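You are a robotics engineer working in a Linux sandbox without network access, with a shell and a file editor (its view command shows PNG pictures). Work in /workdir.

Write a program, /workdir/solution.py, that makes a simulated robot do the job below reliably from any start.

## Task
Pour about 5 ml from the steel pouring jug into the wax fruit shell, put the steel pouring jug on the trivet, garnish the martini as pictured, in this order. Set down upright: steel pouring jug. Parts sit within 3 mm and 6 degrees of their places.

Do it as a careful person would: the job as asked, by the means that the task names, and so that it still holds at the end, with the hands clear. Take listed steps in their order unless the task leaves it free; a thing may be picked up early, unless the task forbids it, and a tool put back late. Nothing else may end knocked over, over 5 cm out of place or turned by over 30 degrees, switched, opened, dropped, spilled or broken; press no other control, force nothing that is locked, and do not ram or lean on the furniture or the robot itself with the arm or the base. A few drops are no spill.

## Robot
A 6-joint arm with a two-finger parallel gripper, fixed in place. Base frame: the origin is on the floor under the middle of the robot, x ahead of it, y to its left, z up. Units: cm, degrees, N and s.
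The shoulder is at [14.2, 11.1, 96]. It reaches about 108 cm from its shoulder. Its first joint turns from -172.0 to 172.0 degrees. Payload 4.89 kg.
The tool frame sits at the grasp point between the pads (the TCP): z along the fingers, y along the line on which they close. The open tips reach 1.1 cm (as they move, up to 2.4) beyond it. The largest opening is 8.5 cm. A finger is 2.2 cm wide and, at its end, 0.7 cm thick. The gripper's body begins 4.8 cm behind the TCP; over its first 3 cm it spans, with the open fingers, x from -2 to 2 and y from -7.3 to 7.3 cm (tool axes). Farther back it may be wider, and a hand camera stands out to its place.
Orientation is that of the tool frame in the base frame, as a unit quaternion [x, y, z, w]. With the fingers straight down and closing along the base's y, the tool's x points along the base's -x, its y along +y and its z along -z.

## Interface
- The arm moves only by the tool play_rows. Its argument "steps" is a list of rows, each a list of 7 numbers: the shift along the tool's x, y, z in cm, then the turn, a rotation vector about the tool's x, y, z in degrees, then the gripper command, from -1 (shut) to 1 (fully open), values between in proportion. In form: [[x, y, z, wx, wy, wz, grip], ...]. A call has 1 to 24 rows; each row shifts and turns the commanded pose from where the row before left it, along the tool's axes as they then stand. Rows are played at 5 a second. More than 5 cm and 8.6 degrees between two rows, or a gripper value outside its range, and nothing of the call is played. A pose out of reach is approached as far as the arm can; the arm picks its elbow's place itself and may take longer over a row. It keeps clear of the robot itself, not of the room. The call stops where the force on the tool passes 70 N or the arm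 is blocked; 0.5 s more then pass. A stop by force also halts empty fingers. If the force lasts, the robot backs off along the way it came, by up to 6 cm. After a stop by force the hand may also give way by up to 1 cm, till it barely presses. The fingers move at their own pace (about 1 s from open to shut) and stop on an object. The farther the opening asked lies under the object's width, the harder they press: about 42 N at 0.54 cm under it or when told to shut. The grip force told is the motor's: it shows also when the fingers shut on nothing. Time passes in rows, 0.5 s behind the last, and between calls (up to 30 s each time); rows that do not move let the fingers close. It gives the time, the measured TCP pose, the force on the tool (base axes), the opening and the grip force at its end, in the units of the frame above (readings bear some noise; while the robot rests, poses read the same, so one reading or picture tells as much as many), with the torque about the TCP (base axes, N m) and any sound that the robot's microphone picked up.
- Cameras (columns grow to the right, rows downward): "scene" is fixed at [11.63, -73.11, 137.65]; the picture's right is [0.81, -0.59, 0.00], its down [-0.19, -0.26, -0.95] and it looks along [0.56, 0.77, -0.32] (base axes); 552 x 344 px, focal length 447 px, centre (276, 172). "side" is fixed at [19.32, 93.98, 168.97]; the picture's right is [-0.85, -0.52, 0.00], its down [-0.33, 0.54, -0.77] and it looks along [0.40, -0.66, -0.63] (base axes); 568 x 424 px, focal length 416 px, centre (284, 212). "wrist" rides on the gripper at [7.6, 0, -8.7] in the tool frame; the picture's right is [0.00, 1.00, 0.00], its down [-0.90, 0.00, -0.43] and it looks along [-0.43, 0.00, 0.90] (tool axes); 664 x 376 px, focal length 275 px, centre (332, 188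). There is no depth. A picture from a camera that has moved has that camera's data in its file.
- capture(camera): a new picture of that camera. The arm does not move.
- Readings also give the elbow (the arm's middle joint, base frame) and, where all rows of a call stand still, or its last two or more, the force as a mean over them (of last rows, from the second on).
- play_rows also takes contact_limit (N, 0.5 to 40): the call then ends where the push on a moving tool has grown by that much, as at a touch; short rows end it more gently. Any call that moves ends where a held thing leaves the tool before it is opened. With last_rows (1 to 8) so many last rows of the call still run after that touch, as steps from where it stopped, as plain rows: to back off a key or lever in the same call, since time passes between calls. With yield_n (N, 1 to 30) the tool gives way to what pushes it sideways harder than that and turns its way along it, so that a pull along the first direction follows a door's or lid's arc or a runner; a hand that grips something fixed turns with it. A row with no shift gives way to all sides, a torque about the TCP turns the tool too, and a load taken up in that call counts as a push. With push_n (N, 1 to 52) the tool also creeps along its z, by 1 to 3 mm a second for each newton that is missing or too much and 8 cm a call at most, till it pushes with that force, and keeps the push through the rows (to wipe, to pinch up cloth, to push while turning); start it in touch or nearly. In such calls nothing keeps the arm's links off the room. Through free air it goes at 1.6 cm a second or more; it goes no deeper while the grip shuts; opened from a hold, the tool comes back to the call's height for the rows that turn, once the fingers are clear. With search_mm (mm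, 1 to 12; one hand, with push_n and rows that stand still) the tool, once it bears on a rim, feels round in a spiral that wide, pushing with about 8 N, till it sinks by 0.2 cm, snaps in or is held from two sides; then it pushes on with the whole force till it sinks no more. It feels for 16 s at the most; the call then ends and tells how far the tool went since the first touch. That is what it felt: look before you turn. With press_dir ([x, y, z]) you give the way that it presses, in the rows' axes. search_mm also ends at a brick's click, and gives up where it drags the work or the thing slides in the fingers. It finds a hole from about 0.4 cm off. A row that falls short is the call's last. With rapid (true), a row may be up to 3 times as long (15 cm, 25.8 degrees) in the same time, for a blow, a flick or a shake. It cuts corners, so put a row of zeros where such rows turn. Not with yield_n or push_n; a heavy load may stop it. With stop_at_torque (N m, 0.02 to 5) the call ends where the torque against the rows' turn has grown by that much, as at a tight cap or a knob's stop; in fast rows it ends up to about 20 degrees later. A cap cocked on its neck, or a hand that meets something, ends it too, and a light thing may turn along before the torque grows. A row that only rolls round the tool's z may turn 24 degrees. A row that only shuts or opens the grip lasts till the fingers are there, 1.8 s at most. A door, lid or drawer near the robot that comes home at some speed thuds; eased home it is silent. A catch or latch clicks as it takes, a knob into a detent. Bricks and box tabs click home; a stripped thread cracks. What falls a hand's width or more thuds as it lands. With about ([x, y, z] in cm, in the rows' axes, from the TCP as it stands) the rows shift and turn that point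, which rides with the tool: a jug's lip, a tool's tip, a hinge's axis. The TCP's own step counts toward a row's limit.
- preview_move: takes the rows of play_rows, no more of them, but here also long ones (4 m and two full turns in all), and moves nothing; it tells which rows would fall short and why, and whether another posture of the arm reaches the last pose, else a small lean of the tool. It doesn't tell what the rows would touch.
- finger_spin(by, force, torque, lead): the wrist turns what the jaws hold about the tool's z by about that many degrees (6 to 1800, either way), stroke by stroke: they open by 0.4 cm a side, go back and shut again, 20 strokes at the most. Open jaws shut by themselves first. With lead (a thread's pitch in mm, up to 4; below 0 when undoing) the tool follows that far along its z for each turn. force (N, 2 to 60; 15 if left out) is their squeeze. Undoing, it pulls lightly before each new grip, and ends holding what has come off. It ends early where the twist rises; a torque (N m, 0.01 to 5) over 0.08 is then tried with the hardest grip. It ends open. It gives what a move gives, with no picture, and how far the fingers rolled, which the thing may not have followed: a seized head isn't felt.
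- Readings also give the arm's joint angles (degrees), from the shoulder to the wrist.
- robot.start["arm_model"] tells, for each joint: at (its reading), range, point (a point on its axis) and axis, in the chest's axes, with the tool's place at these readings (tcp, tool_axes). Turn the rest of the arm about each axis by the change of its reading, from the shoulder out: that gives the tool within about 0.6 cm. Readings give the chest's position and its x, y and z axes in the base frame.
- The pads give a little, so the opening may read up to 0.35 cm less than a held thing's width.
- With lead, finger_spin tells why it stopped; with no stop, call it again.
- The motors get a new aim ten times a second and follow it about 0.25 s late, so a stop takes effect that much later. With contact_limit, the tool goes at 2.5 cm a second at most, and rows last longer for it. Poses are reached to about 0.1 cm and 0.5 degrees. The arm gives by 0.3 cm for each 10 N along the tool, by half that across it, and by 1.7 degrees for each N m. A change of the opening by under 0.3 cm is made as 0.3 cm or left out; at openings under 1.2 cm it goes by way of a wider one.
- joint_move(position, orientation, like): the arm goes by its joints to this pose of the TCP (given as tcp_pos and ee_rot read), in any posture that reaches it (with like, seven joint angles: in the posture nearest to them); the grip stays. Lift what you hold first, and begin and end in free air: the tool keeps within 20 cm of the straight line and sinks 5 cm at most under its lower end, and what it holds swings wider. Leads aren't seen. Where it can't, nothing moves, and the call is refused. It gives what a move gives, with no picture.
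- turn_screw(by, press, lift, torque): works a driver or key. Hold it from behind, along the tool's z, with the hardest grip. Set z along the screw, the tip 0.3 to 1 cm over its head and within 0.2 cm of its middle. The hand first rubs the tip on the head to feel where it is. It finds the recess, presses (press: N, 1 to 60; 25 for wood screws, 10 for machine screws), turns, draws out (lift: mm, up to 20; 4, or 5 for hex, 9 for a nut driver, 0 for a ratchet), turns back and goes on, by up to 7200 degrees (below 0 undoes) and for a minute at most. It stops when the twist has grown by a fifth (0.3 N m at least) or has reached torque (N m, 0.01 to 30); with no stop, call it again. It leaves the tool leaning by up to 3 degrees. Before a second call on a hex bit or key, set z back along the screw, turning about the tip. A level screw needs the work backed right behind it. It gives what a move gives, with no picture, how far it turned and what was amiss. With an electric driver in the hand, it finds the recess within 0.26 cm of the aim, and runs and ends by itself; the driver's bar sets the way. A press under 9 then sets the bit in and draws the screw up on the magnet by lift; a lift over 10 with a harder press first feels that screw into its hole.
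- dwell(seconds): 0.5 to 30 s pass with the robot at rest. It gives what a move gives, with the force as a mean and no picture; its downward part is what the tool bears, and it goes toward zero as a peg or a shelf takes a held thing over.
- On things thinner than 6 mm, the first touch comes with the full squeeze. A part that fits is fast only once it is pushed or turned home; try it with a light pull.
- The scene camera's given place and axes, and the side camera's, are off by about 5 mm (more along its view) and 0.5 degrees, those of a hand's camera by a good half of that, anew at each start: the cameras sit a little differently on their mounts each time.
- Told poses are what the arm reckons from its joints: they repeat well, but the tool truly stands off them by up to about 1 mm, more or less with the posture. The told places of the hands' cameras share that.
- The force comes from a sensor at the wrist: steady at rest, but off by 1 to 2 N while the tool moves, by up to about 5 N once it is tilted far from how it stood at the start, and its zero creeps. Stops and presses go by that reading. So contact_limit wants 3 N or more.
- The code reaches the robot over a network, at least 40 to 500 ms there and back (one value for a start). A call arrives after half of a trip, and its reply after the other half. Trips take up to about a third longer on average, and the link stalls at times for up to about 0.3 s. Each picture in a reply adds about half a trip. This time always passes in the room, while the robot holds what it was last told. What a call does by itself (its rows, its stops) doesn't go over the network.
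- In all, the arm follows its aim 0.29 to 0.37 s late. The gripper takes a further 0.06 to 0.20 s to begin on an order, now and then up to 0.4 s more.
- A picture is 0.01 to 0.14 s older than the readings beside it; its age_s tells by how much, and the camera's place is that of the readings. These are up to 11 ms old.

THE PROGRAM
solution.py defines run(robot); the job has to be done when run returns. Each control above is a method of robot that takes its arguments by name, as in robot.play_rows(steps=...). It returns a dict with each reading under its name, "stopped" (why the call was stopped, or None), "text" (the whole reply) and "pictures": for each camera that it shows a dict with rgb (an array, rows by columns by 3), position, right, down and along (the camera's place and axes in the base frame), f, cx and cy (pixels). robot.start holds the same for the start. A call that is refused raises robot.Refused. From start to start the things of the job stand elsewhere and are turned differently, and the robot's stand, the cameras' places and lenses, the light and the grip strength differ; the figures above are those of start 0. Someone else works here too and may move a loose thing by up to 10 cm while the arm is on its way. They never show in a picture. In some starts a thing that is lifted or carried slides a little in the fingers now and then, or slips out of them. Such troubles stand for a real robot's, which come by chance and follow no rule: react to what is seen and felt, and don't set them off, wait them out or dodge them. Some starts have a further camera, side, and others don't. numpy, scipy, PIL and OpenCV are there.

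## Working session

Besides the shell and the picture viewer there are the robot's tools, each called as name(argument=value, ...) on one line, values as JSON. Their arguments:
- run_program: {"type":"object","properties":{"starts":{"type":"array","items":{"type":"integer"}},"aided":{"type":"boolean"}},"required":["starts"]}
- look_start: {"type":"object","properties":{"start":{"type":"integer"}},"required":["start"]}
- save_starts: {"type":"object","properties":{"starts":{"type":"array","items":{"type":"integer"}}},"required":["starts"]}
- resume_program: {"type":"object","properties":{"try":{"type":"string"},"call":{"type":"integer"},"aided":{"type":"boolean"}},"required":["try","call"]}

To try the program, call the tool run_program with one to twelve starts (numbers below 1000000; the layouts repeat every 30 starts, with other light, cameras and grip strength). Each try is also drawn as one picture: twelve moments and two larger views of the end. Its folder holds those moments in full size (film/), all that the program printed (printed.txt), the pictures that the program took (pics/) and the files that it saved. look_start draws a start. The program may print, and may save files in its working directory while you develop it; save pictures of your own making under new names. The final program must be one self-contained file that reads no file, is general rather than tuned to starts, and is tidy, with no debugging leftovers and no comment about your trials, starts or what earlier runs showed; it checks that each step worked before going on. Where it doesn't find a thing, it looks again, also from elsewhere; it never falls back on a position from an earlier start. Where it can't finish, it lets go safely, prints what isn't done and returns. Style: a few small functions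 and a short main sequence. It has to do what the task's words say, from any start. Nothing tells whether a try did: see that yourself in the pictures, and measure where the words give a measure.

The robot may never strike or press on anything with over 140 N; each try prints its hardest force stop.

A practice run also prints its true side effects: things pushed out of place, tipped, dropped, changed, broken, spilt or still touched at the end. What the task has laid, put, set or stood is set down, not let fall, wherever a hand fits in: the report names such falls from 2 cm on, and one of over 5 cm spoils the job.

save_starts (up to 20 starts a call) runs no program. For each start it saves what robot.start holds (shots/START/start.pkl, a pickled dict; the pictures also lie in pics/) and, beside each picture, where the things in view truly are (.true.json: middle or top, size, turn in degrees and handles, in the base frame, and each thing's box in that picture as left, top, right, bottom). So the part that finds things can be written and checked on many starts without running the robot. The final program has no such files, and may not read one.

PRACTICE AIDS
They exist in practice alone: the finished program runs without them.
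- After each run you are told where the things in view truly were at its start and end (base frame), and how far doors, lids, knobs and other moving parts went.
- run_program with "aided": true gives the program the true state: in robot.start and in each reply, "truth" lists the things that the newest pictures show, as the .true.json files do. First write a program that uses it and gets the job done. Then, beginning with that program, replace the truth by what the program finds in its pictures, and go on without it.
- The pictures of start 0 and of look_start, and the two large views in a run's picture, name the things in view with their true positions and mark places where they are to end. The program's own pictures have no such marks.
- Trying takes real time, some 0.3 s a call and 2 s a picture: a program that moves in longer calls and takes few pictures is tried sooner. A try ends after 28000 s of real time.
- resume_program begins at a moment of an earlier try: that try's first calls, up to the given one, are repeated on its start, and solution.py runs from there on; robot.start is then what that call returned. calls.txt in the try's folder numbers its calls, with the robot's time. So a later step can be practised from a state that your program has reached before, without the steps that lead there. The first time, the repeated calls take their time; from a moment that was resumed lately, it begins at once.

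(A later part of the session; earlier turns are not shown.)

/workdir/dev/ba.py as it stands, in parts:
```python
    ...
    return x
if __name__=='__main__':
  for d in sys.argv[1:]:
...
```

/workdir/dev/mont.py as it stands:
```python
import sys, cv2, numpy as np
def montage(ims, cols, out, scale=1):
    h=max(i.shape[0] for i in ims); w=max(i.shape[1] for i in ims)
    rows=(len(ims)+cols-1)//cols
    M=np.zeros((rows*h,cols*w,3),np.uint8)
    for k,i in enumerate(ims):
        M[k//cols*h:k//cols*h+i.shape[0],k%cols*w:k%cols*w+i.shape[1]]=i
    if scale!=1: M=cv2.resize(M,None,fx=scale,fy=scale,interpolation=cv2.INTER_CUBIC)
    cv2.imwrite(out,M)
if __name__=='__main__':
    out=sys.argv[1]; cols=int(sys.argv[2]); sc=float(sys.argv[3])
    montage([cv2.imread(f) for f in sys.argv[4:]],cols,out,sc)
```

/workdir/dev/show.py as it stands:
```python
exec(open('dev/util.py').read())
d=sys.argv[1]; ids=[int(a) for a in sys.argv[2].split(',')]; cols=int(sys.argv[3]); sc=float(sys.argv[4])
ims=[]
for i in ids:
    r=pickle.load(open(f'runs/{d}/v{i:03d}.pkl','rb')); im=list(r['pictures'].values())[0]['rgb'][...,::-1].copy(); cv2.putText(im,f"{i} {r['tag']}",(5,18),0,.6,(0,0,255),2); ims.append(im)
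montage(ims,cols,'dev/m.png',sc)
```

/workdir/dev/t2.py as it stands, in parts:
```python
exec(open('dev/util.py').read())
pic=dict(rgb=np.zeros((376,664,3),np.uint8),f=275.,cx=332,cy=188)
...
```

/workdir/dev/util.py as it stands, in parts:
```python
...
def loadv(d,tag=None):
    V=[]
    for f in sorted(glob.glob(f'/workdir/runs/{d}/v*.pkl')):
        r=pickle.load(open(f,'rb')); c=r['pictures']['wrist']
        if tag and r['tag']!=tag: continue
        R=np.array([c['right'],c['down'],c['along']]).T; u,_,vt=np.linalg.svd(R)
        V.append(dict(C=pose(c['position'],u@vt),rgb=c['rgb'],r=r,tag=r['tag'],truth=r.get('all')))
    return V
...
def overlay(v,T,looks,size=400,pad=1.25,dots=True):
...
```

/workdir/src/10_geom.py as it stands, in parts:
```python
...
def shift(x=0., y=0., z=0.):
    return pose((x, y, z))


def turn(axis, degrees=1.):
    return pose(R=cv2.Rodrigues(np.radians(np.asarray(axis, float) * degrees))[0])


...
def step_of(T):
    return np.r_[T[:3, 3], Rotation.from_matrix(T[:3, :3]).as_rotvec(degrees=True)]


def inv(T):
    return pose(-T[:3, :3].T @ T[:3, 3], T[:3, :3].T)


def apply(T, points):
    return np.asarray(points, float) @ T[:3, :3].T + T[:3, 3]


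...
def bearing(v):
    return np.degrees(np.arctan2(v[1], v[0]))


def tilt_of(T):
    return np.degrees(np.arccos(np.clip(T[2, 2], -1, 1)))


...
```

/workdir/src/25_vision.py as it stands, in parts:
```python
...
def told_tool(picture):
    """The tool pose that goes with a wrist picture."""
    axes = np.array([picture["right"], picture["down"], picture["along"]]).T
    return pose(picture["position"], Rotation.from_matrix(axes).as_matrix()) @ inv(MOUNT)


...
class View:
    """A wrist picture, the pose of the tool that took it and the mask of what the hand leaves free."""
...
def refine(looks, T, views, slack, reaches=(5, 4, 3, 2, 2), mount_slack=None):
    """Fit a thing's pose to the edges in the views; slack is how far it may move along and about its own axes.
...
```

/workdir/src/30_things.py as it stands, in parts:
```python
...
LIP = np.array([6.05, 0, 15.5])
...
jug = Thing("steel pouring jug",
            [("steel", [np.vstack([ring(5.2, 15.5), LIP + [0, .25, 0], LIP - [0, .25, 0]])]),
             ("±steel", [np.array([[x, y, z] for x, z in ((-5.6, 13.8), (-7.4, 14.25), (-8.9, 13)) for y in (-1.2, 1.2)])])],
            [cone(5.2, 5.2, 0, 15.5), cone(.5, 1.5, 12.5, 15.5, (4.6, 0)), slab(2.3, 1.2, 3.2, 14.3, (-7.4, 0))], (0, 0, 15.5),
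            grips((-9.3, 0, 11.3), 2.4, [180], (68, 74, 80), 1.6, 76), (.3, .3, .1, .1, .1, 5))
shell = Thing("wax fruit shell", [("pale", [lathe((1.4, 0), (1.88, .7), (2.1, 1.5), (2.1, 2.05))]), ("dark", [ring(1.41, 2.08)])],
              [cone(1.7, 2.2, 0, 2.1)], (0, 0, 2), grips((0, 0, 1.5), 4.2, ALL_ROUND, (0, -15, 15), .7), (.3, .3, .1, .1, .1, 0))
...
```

View /workdir/dev/m.png

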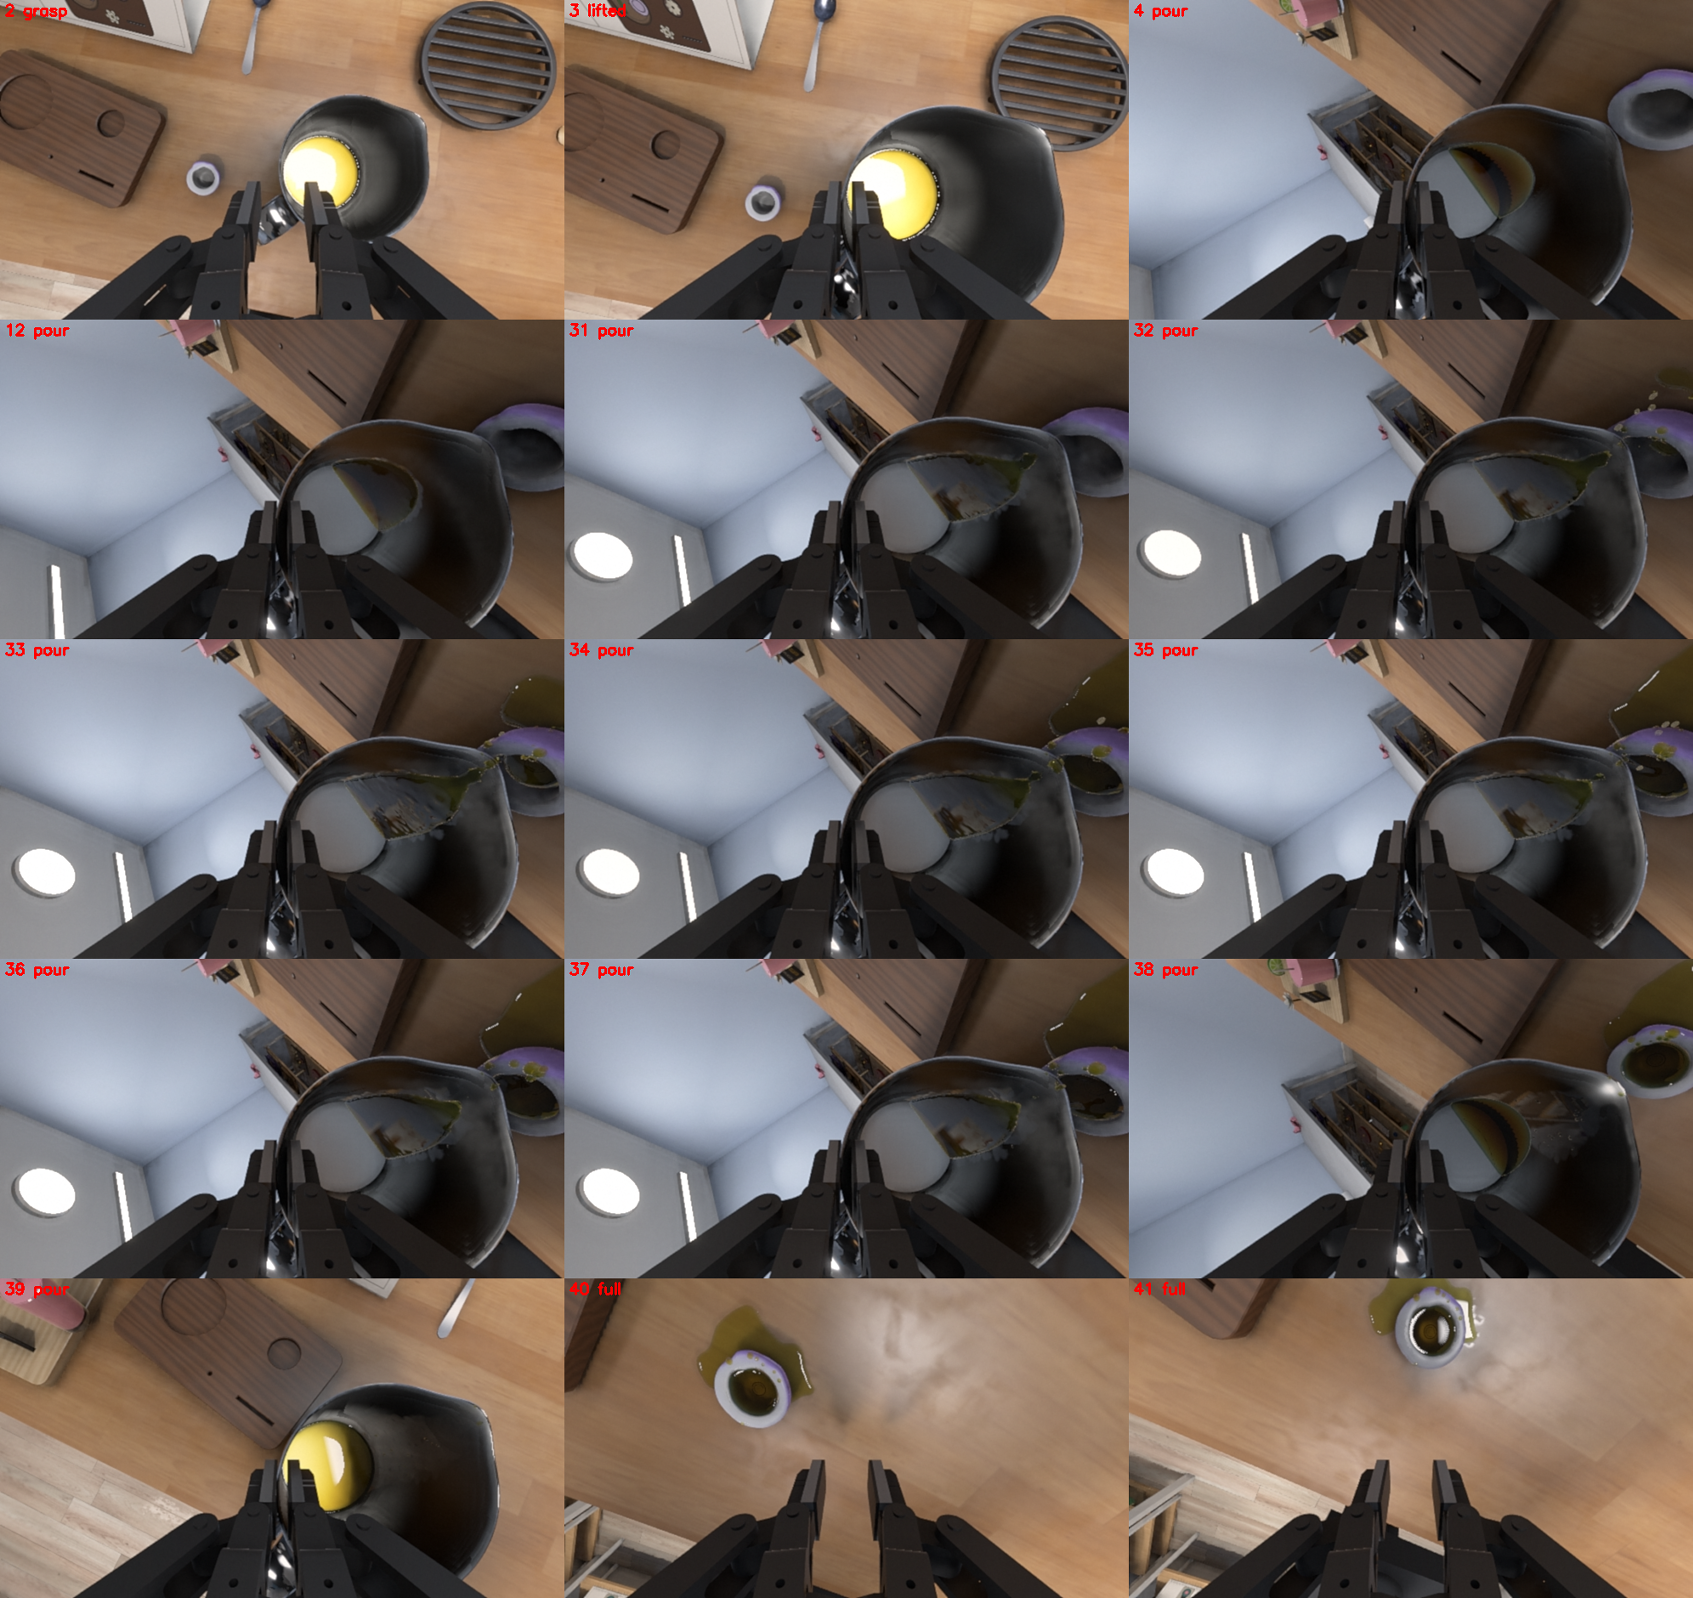

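```bash
cd /workdir && cat > dev/s1.py <<'E'
exec(open('dev/util.py').read())
def load(d,i):
    r=pickle.load(open(f'runs/{d}/v{i:03d}.pkl','rb')); p=r['pictures']['wrist']
    v=View(p,r['offset']@told_tool(p),r['last']['opening'],r['mount']); v.rgb=p['rgb']; v.r=r; return v
if __name__=='__main__':
  ims=[]
  for d,ids in (('011_start5',[4,31,32,33,34,35,37,38,40,41,42]),('011_start28',[-3,-2,-1,12]),('011_start14',[12])):
    n=len(glob.glob(f'runs/{d}/v*.pkl'))
    for i in ids:
        v=load(d,i if i>0 else n+1+i); t=v.r['all'][shell.name]; T=shift(*t['centre'][:2],90)
        im=overlay(v,T,shell.looks,400,1.3,False); im=(255*(im/255)**.7).astype(np.uint8); cv2.putText(im,f'{d[4:]} {i}',(5,18),0,.6,(0,0,255),2); ims.append(im)
  montage(ims,4,'dev/m.png',1)
E
python dev/s1.py; grep -c . runs/011_start5/calls.txt; sed -n 60,75p runs/011_start5/calls.txt | cut -c1-250; python - <<'E'
import pickle
r=pickle.load(open('/workdir/runs/011_start5/v034.pkl','rb'));print(r['text']); print(r['last']['text']); print({k:v for k,v in r['pictures']['wrist'].items() if k!='rgb'})
E
```

```text
95
60 62.8 s play_rows
61 63.0 s capture
62 64.4 s play_rows
63 64.5 s capture
64 66.0 s play_rows
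65 66.2 s capture
66 67.6 s play_rows
67 67.8 s capture
68 69.2 s play_rows
69 69.3 s capture
70 70.8 s play_rows
71 71.0 s capture
72 72.2 s dwell
73 72.3 s capture
74 73.6 s dwell
75 73.7 s capture
taken
time_s: 72.2
tcp_pos: [50.34, 17.91, 103.29]
ee_rot: [0.813, 0.03, -0.31, -0.493]
force: [-1.5, 2.4, -0.9]
mean force: [-1.6, 2.19, -1.13]
torque: [-0.46, -0.51, 0.01]
opening: 0.64
gripper_force: 25.6
joint angles: [-14.6, 21.3, 0.0, 91.7, 47.4, 51.5, 135.8]
elbow: [21.18, -3.2, 135.6]
chest position: [0.0, 0.0, 96.01]
chest axes: [[1.0, 0.0, 0.0], [0.0, 1.0, 0.0], [0.0, 0.0, 1.0]]
{'position': array([ 61.11,  13.9 , 102.45]), 'right': array([-0.2569, -0.5119, -0.8198]), 'down': array([-0.4984, -0.6566,  0.5662]), 'along': array([-0.8281,  0.5539, -0.0865]), 'f': 275.0, 'cx': 332.0, 'cy': 188.0, 'age_s': 0.019}
```

View /workdir/dev/m.png

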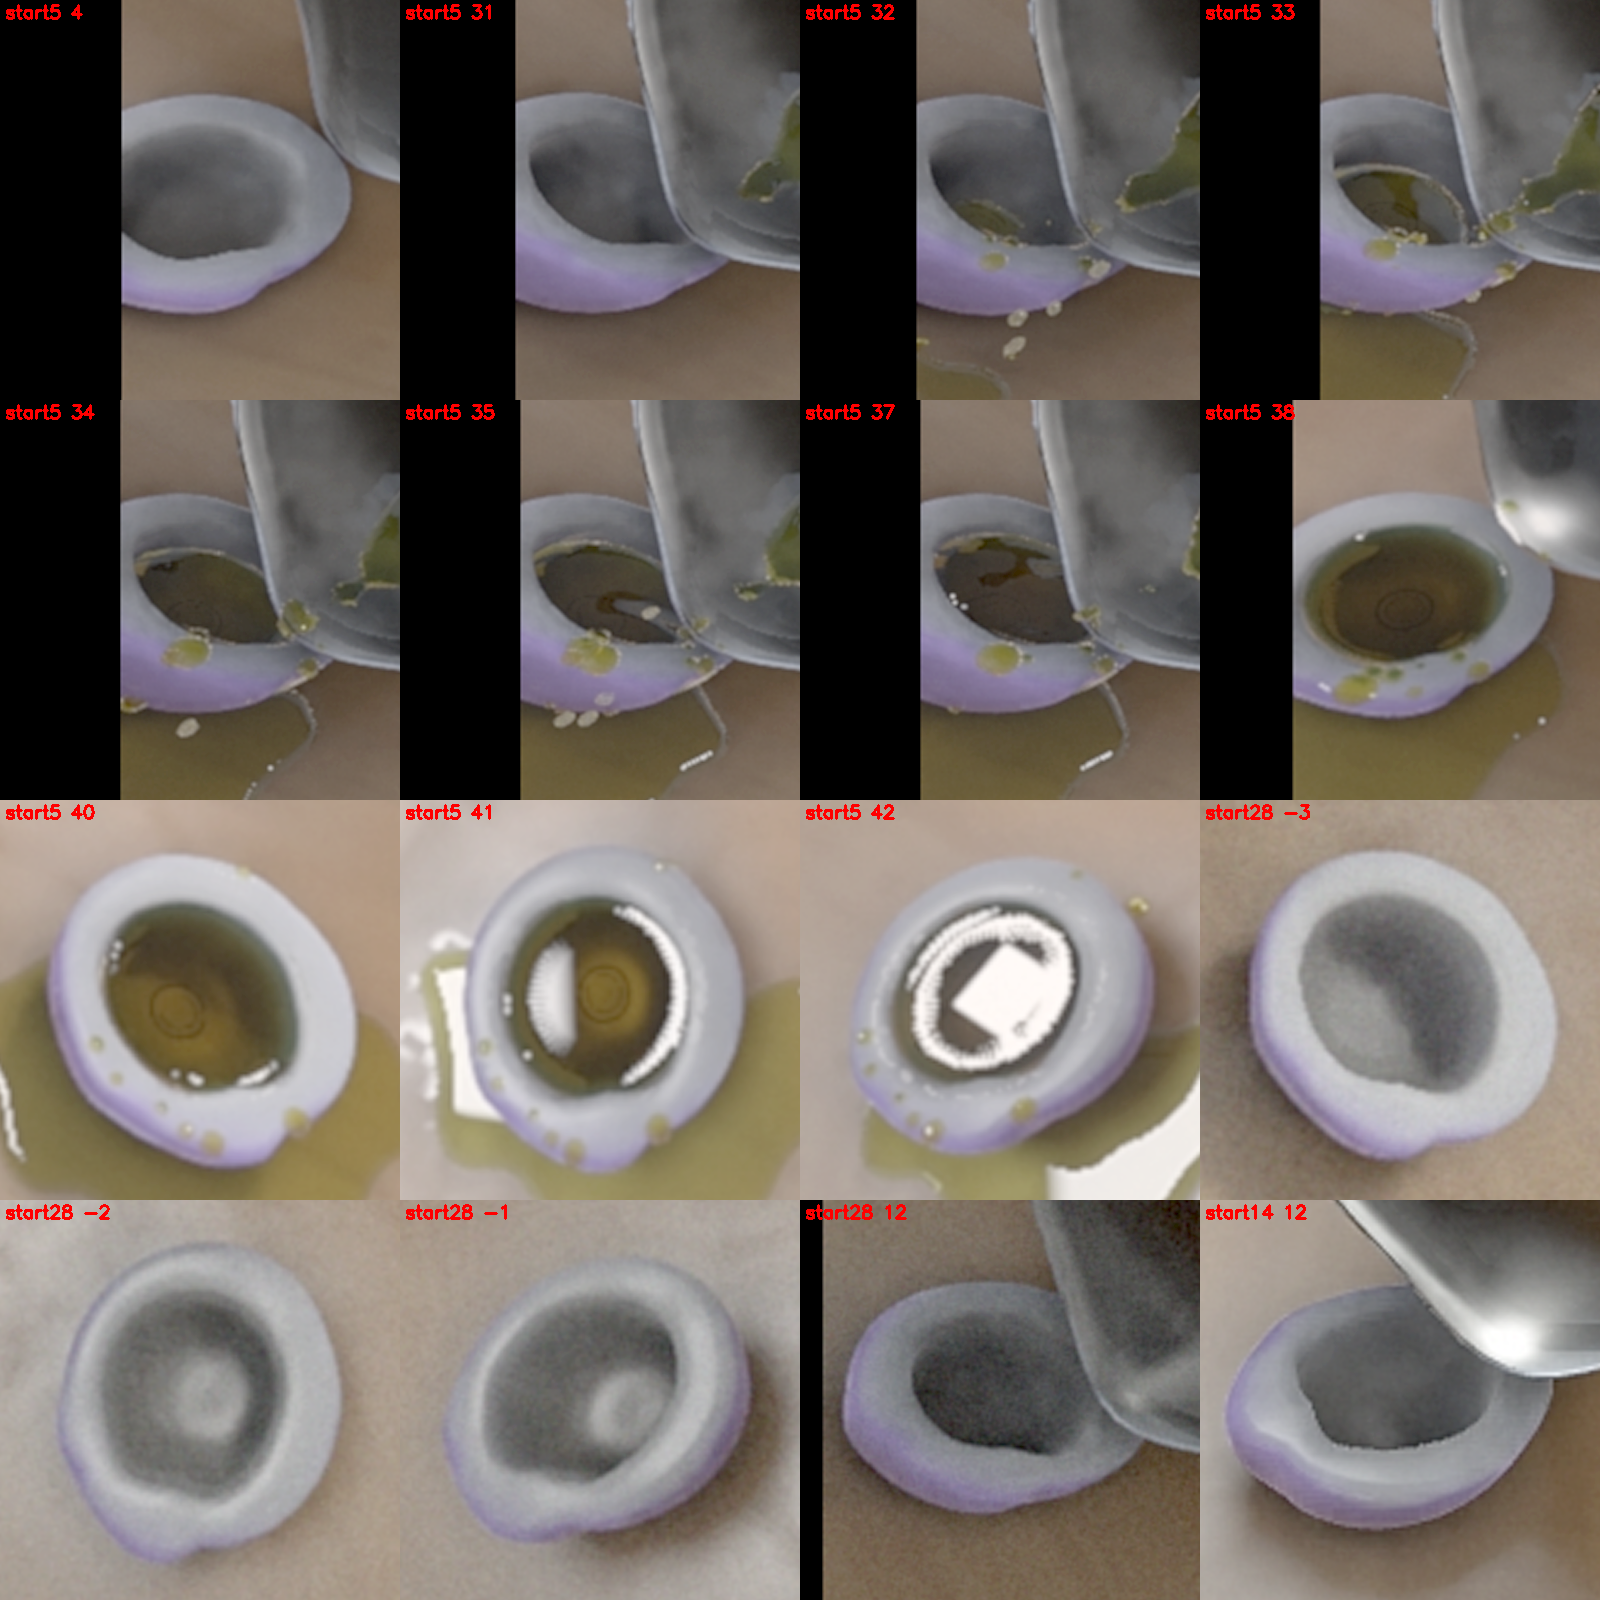

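```bash
cd /workdir && for s in 14 28; do awk 'NR<=5||NR%3==0||NR>32' runs/011_start$s/printed.txt | cut -c1-150; done; cat dev/t2.py; python dev/show.py 011_start14 2,3,4,12,25,38 3 0.85; cp dev/m.png dev/m2.png
```

```text
[(0, 1), (15, 1), (30, 1), (45, 1), (60, 1), (75, 1), (90, 1), (105, 1), (120, 1), (135, 1), (150, 1), (165, 1), (345, 1), (45, -1), (60, -1), (75, -1
t=9.2 o=0.68 g=31.0
tilt 1 vs 0.2 d=[-0.2   0.61 -0.09] t=11.0 o=0.68 g=31.4
tilt 63 vs 68.3 d=[-0.3   0.66 -1.17]
71.0 0.00 tilt 66 vs 71.6 d=[-0.46  0.53 -1.16] t=20.6 o=0.65 g=30.4
72.0 0.00 tilt 68 vs 72.5 d=[-0.51  0.52 -1.13] t=22.1 o=0.65 g=30.7
75.0 0.00 tilt 72 vs 75.3 d=[-0.42  0.38 -0.94] t=26.8 o=0.65 g=31.1
77.0 0.00 tilt 74 vs 77.1 d=[-0.54  0.38 -0.99] t=31.5 o=0.65 g=30.5
78.5 0.00 tilt 76 vs 78.7 d=[-0.49  0.32 -0.93] t=36.2 o=0.65 g=30.6
80.0 0.00 tilt 76 vs 79.4 d=[-0.54  0.34 -0.89] t=40.9 o=0.65 g=30.7
81.5 0.00 tilt 76 vs 80.9 d=[-0.46  0.38 -1.23] t=45.5 o=0.65 g=30.9
83.0 0.00 tilt 75 vs 82.7 d=[-0.5   0.41 -1.55] t=50.1 o=0.65 g=30.5
84.5 0.00 tilt 75 vs 84.1 d=[-0.55  0.51 -1.77] t=54.9 o=0.65 g=30.6
86.0 0.00 tilt 75 vs 86.1 d=[-0.74  0.52 -2.02] t=59.5 o=0.65 g=30.9
87.5 0.00 tilt 75 vs 87.5 d=[-0.9   0.6  -2.14] t=64.5 o=0.59 g=30.2
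0.00 t=65.7 o=0.59 g=30.2
0.00 t=67.0 o=0.59 g=29.5
0.00 t=68.3 o=0.59 g=29.9
0.00 t=69.7 o=0.59 g=29.7
tilt 56 vs 60.9 d=[-0.45  0.8  -1.2 ]
{'name': 'wax fruit shell', 'centre': [61.9, -2.6, 91.1], 'size': [4.3, 4.3, 2.1], 'yaw': -104.0, 'tilt': 0, 'foot_top_z': [90.0, 92.1]}
tilt 7 vs 0.2 d=[-0.14  1.57 -0.26]
stopped in row 7: the force on the tool changed by as much as was asked; the commanded pose now lies on the row's line, as far along as the tool got 0
{'name': 'wax fruit shell', 'centre': [63.6, -0.8, 91.1], 'size': [4.3, 4.3, 2.1], 'yaw': -120.0, 'tilt': 0, 'foot_top_z': [90.0, 92.1]} t=92.3 o=2.39
[(0, 1), (15, 1), (75, 1), (90, 1), (105, 1), (120, 1), (135, 1), (150, 1), (345, 1), (15, -1), (60, -1), (75, -1), (90, -1), (105, -1), (120, -1), (1
t=9.5 o=0.73 g=26.9
tilt 0 vs 0.2 d=[ 0.16  0.38 -0.04] t=11.2 o=0.73 g=26.7
tilt 63 vs 67.9 d=[ 0.08  1.11 -1.08]
71.0 0.00 tilt 66 vs 71.1 d=[-0.11  1.11 -1.09] t=20.7 o=0.63 g=26.4
72.0 0.00 tilt 68 vs 72.2 d=[-0.13  1.15 -1.01] t=22.2 o=0.63 g=26.5
75.0 0.00 tilt 71 vs 75.3 d=[-0.14  1.17 -1.  ] t=26.6 o=0.63 g=26.5
77.0 0.00 tilt 73 vs 77.3 d=[-0.21  1.13 -0.97] t=31.1 o=0.63 g=26.4
78.5 0.00 tilt 75 vs 78.7 d=[-0.23  1.13 -0.92] t=35.5 o=0.63 g=26.7
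80.0 0.00 tilt 76 vs 79.8 d=[-0.27  1.11 -0.97] t=40.1 o=0.63 g=26.1
81.5 0.00 tilt 75 vs 81.0 d=[-0.08  1.08 -1.27] t=44.5 o=0.63 g=26.8
83.0 0.00 tilt 75 vs 82.8 d=[ 0.04  1.06 -1.45] t=48.9 o=0.63 g=26.5
84.5 0.00 tilt 75 vs 84.2 d=[ 0.12  0.98 -1.64] t=53.4 o=0.63 g=27.7
86.0 0.00 tilt 75 vs 86.1 d=[ 0.2   0.98 -1.91] t=57.9 o=0.66 g=26.8
87.5 0.00 tilt 75 vs 87.4 d=[ 0.33  1.   -2.14] t=62.3 o=0.66 g=27.1
0.00 t=63.6 o=0.66 g=27.0
0.00 t=64.9 o=0.66 g=27.5
0.00 t=66.2 o=0.66 g=26.5
0.00 t=67.5 o=0.66 g=26.7
tilt 55 vs 60.4 d=[ 0.15  1.46 -1.16]
{'name': 'wax fruit shell', 'centre': [61.7, 2.6, 91.1], 'size': [4.3, 4.3, 2.1], 'yaw': -73.0, 'tilt': 0, 'foot_top_z': [90.0, 92.1]}
tilt 9 vs 0.2 d=[ 0.74  1.66 -0.2 ]
stopped in row 6: the force on the tool changed by as much as was asked; the commanded pose now lies on the row's line, as far along as the tool got 0
{'name': 'wax fruit shell', 'centre': [63.5, 2.6, 91.1], 'size': [4.3, 4.3, 2.1], 'yaw': -82.0, 'tilt': 0, 'foot_top_z': [90.0, 92.1]} t=93.4 o=2.42 g
exec(open('dev/util.py').read())
pic=dict(rgb=np.zeros((376,664,3),np.uint8),f=275.,cx=332,cy=188)
out=[]
for az in (60,90,110,120,130,140,145,150):
  for flip in (0,180):
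    for L in (-45,-30,-15,0,15,30,45):
      for depth in (2.5,):
        pt=apply(turn(Z,az),[5.1,0,15.5]); G=grips(pt,.3,[az+90+flip],[L],depth)[0][1]
        J=shift(-.3,0,93.1)@turn(Y,80)@pose(-LIP); T=J@G
        v=View(pic,T,.3,MOUNT); uv=v.project(ring(1.4,92)); fr=sample(v.free,uv).mean()*((uv>0)&(uv<[664,376])).all()
        d=v.camera[:3,3]-[0,0,92]
        com=apply(J,[-.5,0,6.5])-apply(J,pt-[0,0,1.2]); tq=np.cross(com,[0,0,-.035])@T[:3,1]
        if fr>.9: print(az,flip,L,'uv',uv.mean(0).round(),'cam',d.round(1),'elev %.0f'%np.degrees(np.arcsin(d[2]/np.linalg.norm(d))),'twist %.2f'%tq,'tool z',T[:3,2].round(2),'tcp z %.1f'%T[2,3],'gap %.1f'%Space([(J,jug.solids)]).gap(carried(T,BODY_BALLS)))
```

View /workdir/dev/m.png

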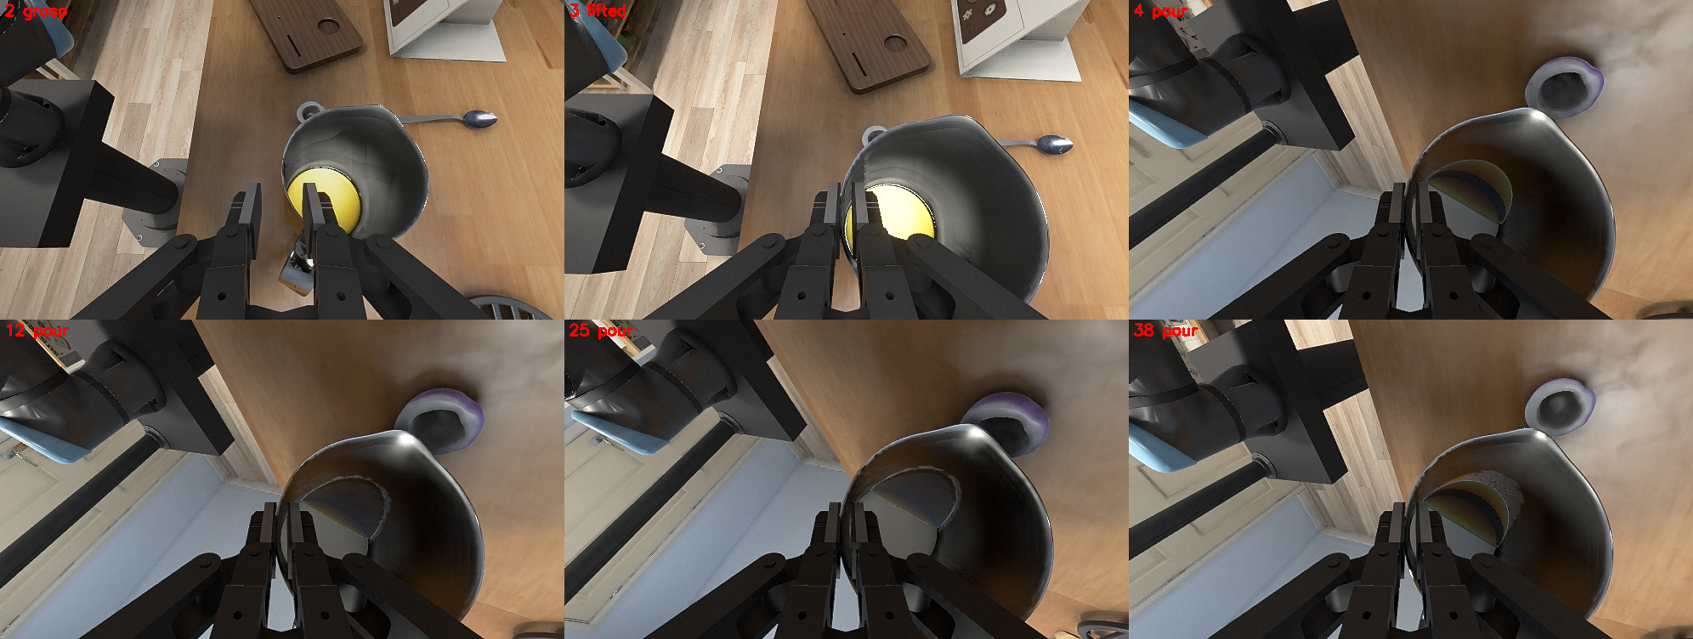

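```bash
cd /workdir && cat > dev/s2.py <<'E'
exec(open('dev/s1.py').read().split("if __name__")[0])
ims=[]
for d,ids in (('011_start5',[3,4,12,20,28,31,33,38,39]),('011_start14',[3,4,12,25]),('011_start28',[3,4,12])):
    hold=None
    for i in ids:
        v=load(d,i); r=v.r
        if hold is None: hold=r['hold']
        looks=[('±steel',jug.looks[0][1])]
        C=shift(z=15.5)
        L=[(s,[apply(inv(C),p) for p in ps]) for s,ps in looks]
        T,sup=refine(L,v.tool@hold@C,[v],[.5,.5,.5,5,5,5],(14,10,7,5,3,2,2)); T=T@inv(C)
        hold=inv(v.tool)@T; t=r['all'][jug.name]; sh=r['all'][shell.name]['centre']
        print(d,i,'sup %.2f'%sup,step_of(inv(r['hold']@C)@hold@C).round(2),'tilt %.1f'%tilt_of(T),t['tilt'],'dc',(apply(T,[-2.15,0,7.75])-t['centre']).round(2),'lip-shell',apply(inv(shift(*sh[:2],90)@turn(Z,bearing(T[:3,2]))),apply(T,LIP)).round(2))
        ims.append(overlay(v,T,looks,400,1.1))
montage(ims,4,'dev/m.png',1)
E
python dev/s2.py
```

```text
011_start5 3 sup 0.73 [ 0.32  0.53  0.   -0.17  1.33  4.68] tilt 1.2 0 dc [-0.07  0.11  0.09] lip-shell [ 16.5  -12.36  19.47]
011_start5 4 sup 0.63 [0.19 0.48 0.29 1.12 0.81 2.62] tilt 68.9 67 dc [0.24 0.16 0.42] lip-shell [-0.03  0.69  5.77]
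011_start5 12 sup 0.70 [ 0.26  0.56  0.58  0.59 -0.36  4.3 ] tilt 76.8 73 dc [0.39 0.09 0.59] lip-shell [0.32 1.01 3.41]
011_start5 20 sup 0.70 [ 0.2   0.59  0.68  0.78 -4.66  8.99] tilt 76.4 76 dc [0.3  0.05 0.18] lip-shell [0.87 1.54 3.14]
011_start5 28 sup 0.74 [ 0.2   0.6   0.64  0.26 -5.32  9.41] tilt 79.7 80 dc [0.26 0.06 0.08] lip-shell [0.96 1.64 3.11]
011_start5 31 sup 0.72 [ 0.24  0.61  0.74  0.54 -2.17  5.53] tilt 84.3 81 dc [0.44 0.01 0.52] lip-shell [0.68 1.18 2.87]
011_start5 33 sup 0.70 [ 0.25  0.62  0.72  0.47 -2.24  5.38] tilt 85.2 82 dc [0.49 0.1  0.5 ] lip-shell [0.7  1.23 2.9 ]
011_start5 38 sup 0.74 [ 0.26  0.57  0.47  0.56 -2.6   6.1 ] tilt 58.2 57 dc [0.13 0.09 0.29] lip-shell [0.4  1.14 7.95]
011_start5 39 sup 0.77 [ 0.24  0.49 -0.01  2.24 -1.36  7.54] tilt 1.6 2 dc [-0.09 -0.01  0.03] lip-shell [-0.64 -1.78 16.42]
011_start14 3 sup 0.85 [0.48 0.43 0.23 3.6  1.55 9.04] tilt 4.1 1 dc [-0.12 -0.11  0.36] lip-shell [ 3.29 -6.38 19.49]
011_start14 4 sup 0.87 [ 0.38  0.65  0.09 -1.15 -6.65  8.4 ] tilt 61.6 63 dc [ 0.32 -0.18 -0.12] lip-shell [0.58 1.41 6.11]
011_start14 12 sup 0.81 [ 0.4   0.7  -0.11 -2.87 -5.08  8.34] tilt 71.9 74 dc [ 0.51 -0.32 -0.23] lip-shell [0.26 1.59 3.35]
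011_start14 25 sup 0.72 [  0.36   0.66   0.16  -1.1  -10.08   8.31] tilt 73.4 76 dc [ 0.39 -0.19 -0.22] lip-shell [0.96 1.52 2.92]
011_start28 3 sup 0.88 [ 0.15  0.6   0.14 -0.31  0.4   6.42] tilt 0.4 0 dc [-0.11 -0.06  0.2 ] lip-shell [  1.7  -14.31  19.57]
011_start28 4 sup 0.65 [ 0.27  0.73  0.35  4.36 -3.4  10.7 ] tilt 65.0 63 dc [ 0.18 -0.04  0.49] lip-shell [0.43 1.83 6.21]
011_start28 12 sup 0.79 [ 0.23  0.79 -0.16  1.15 -6.7   5.51] tilt 70.6 73 dc [-0.01 -0.42 -0.23] lip-shell [0.27 1.38 3.55]
```

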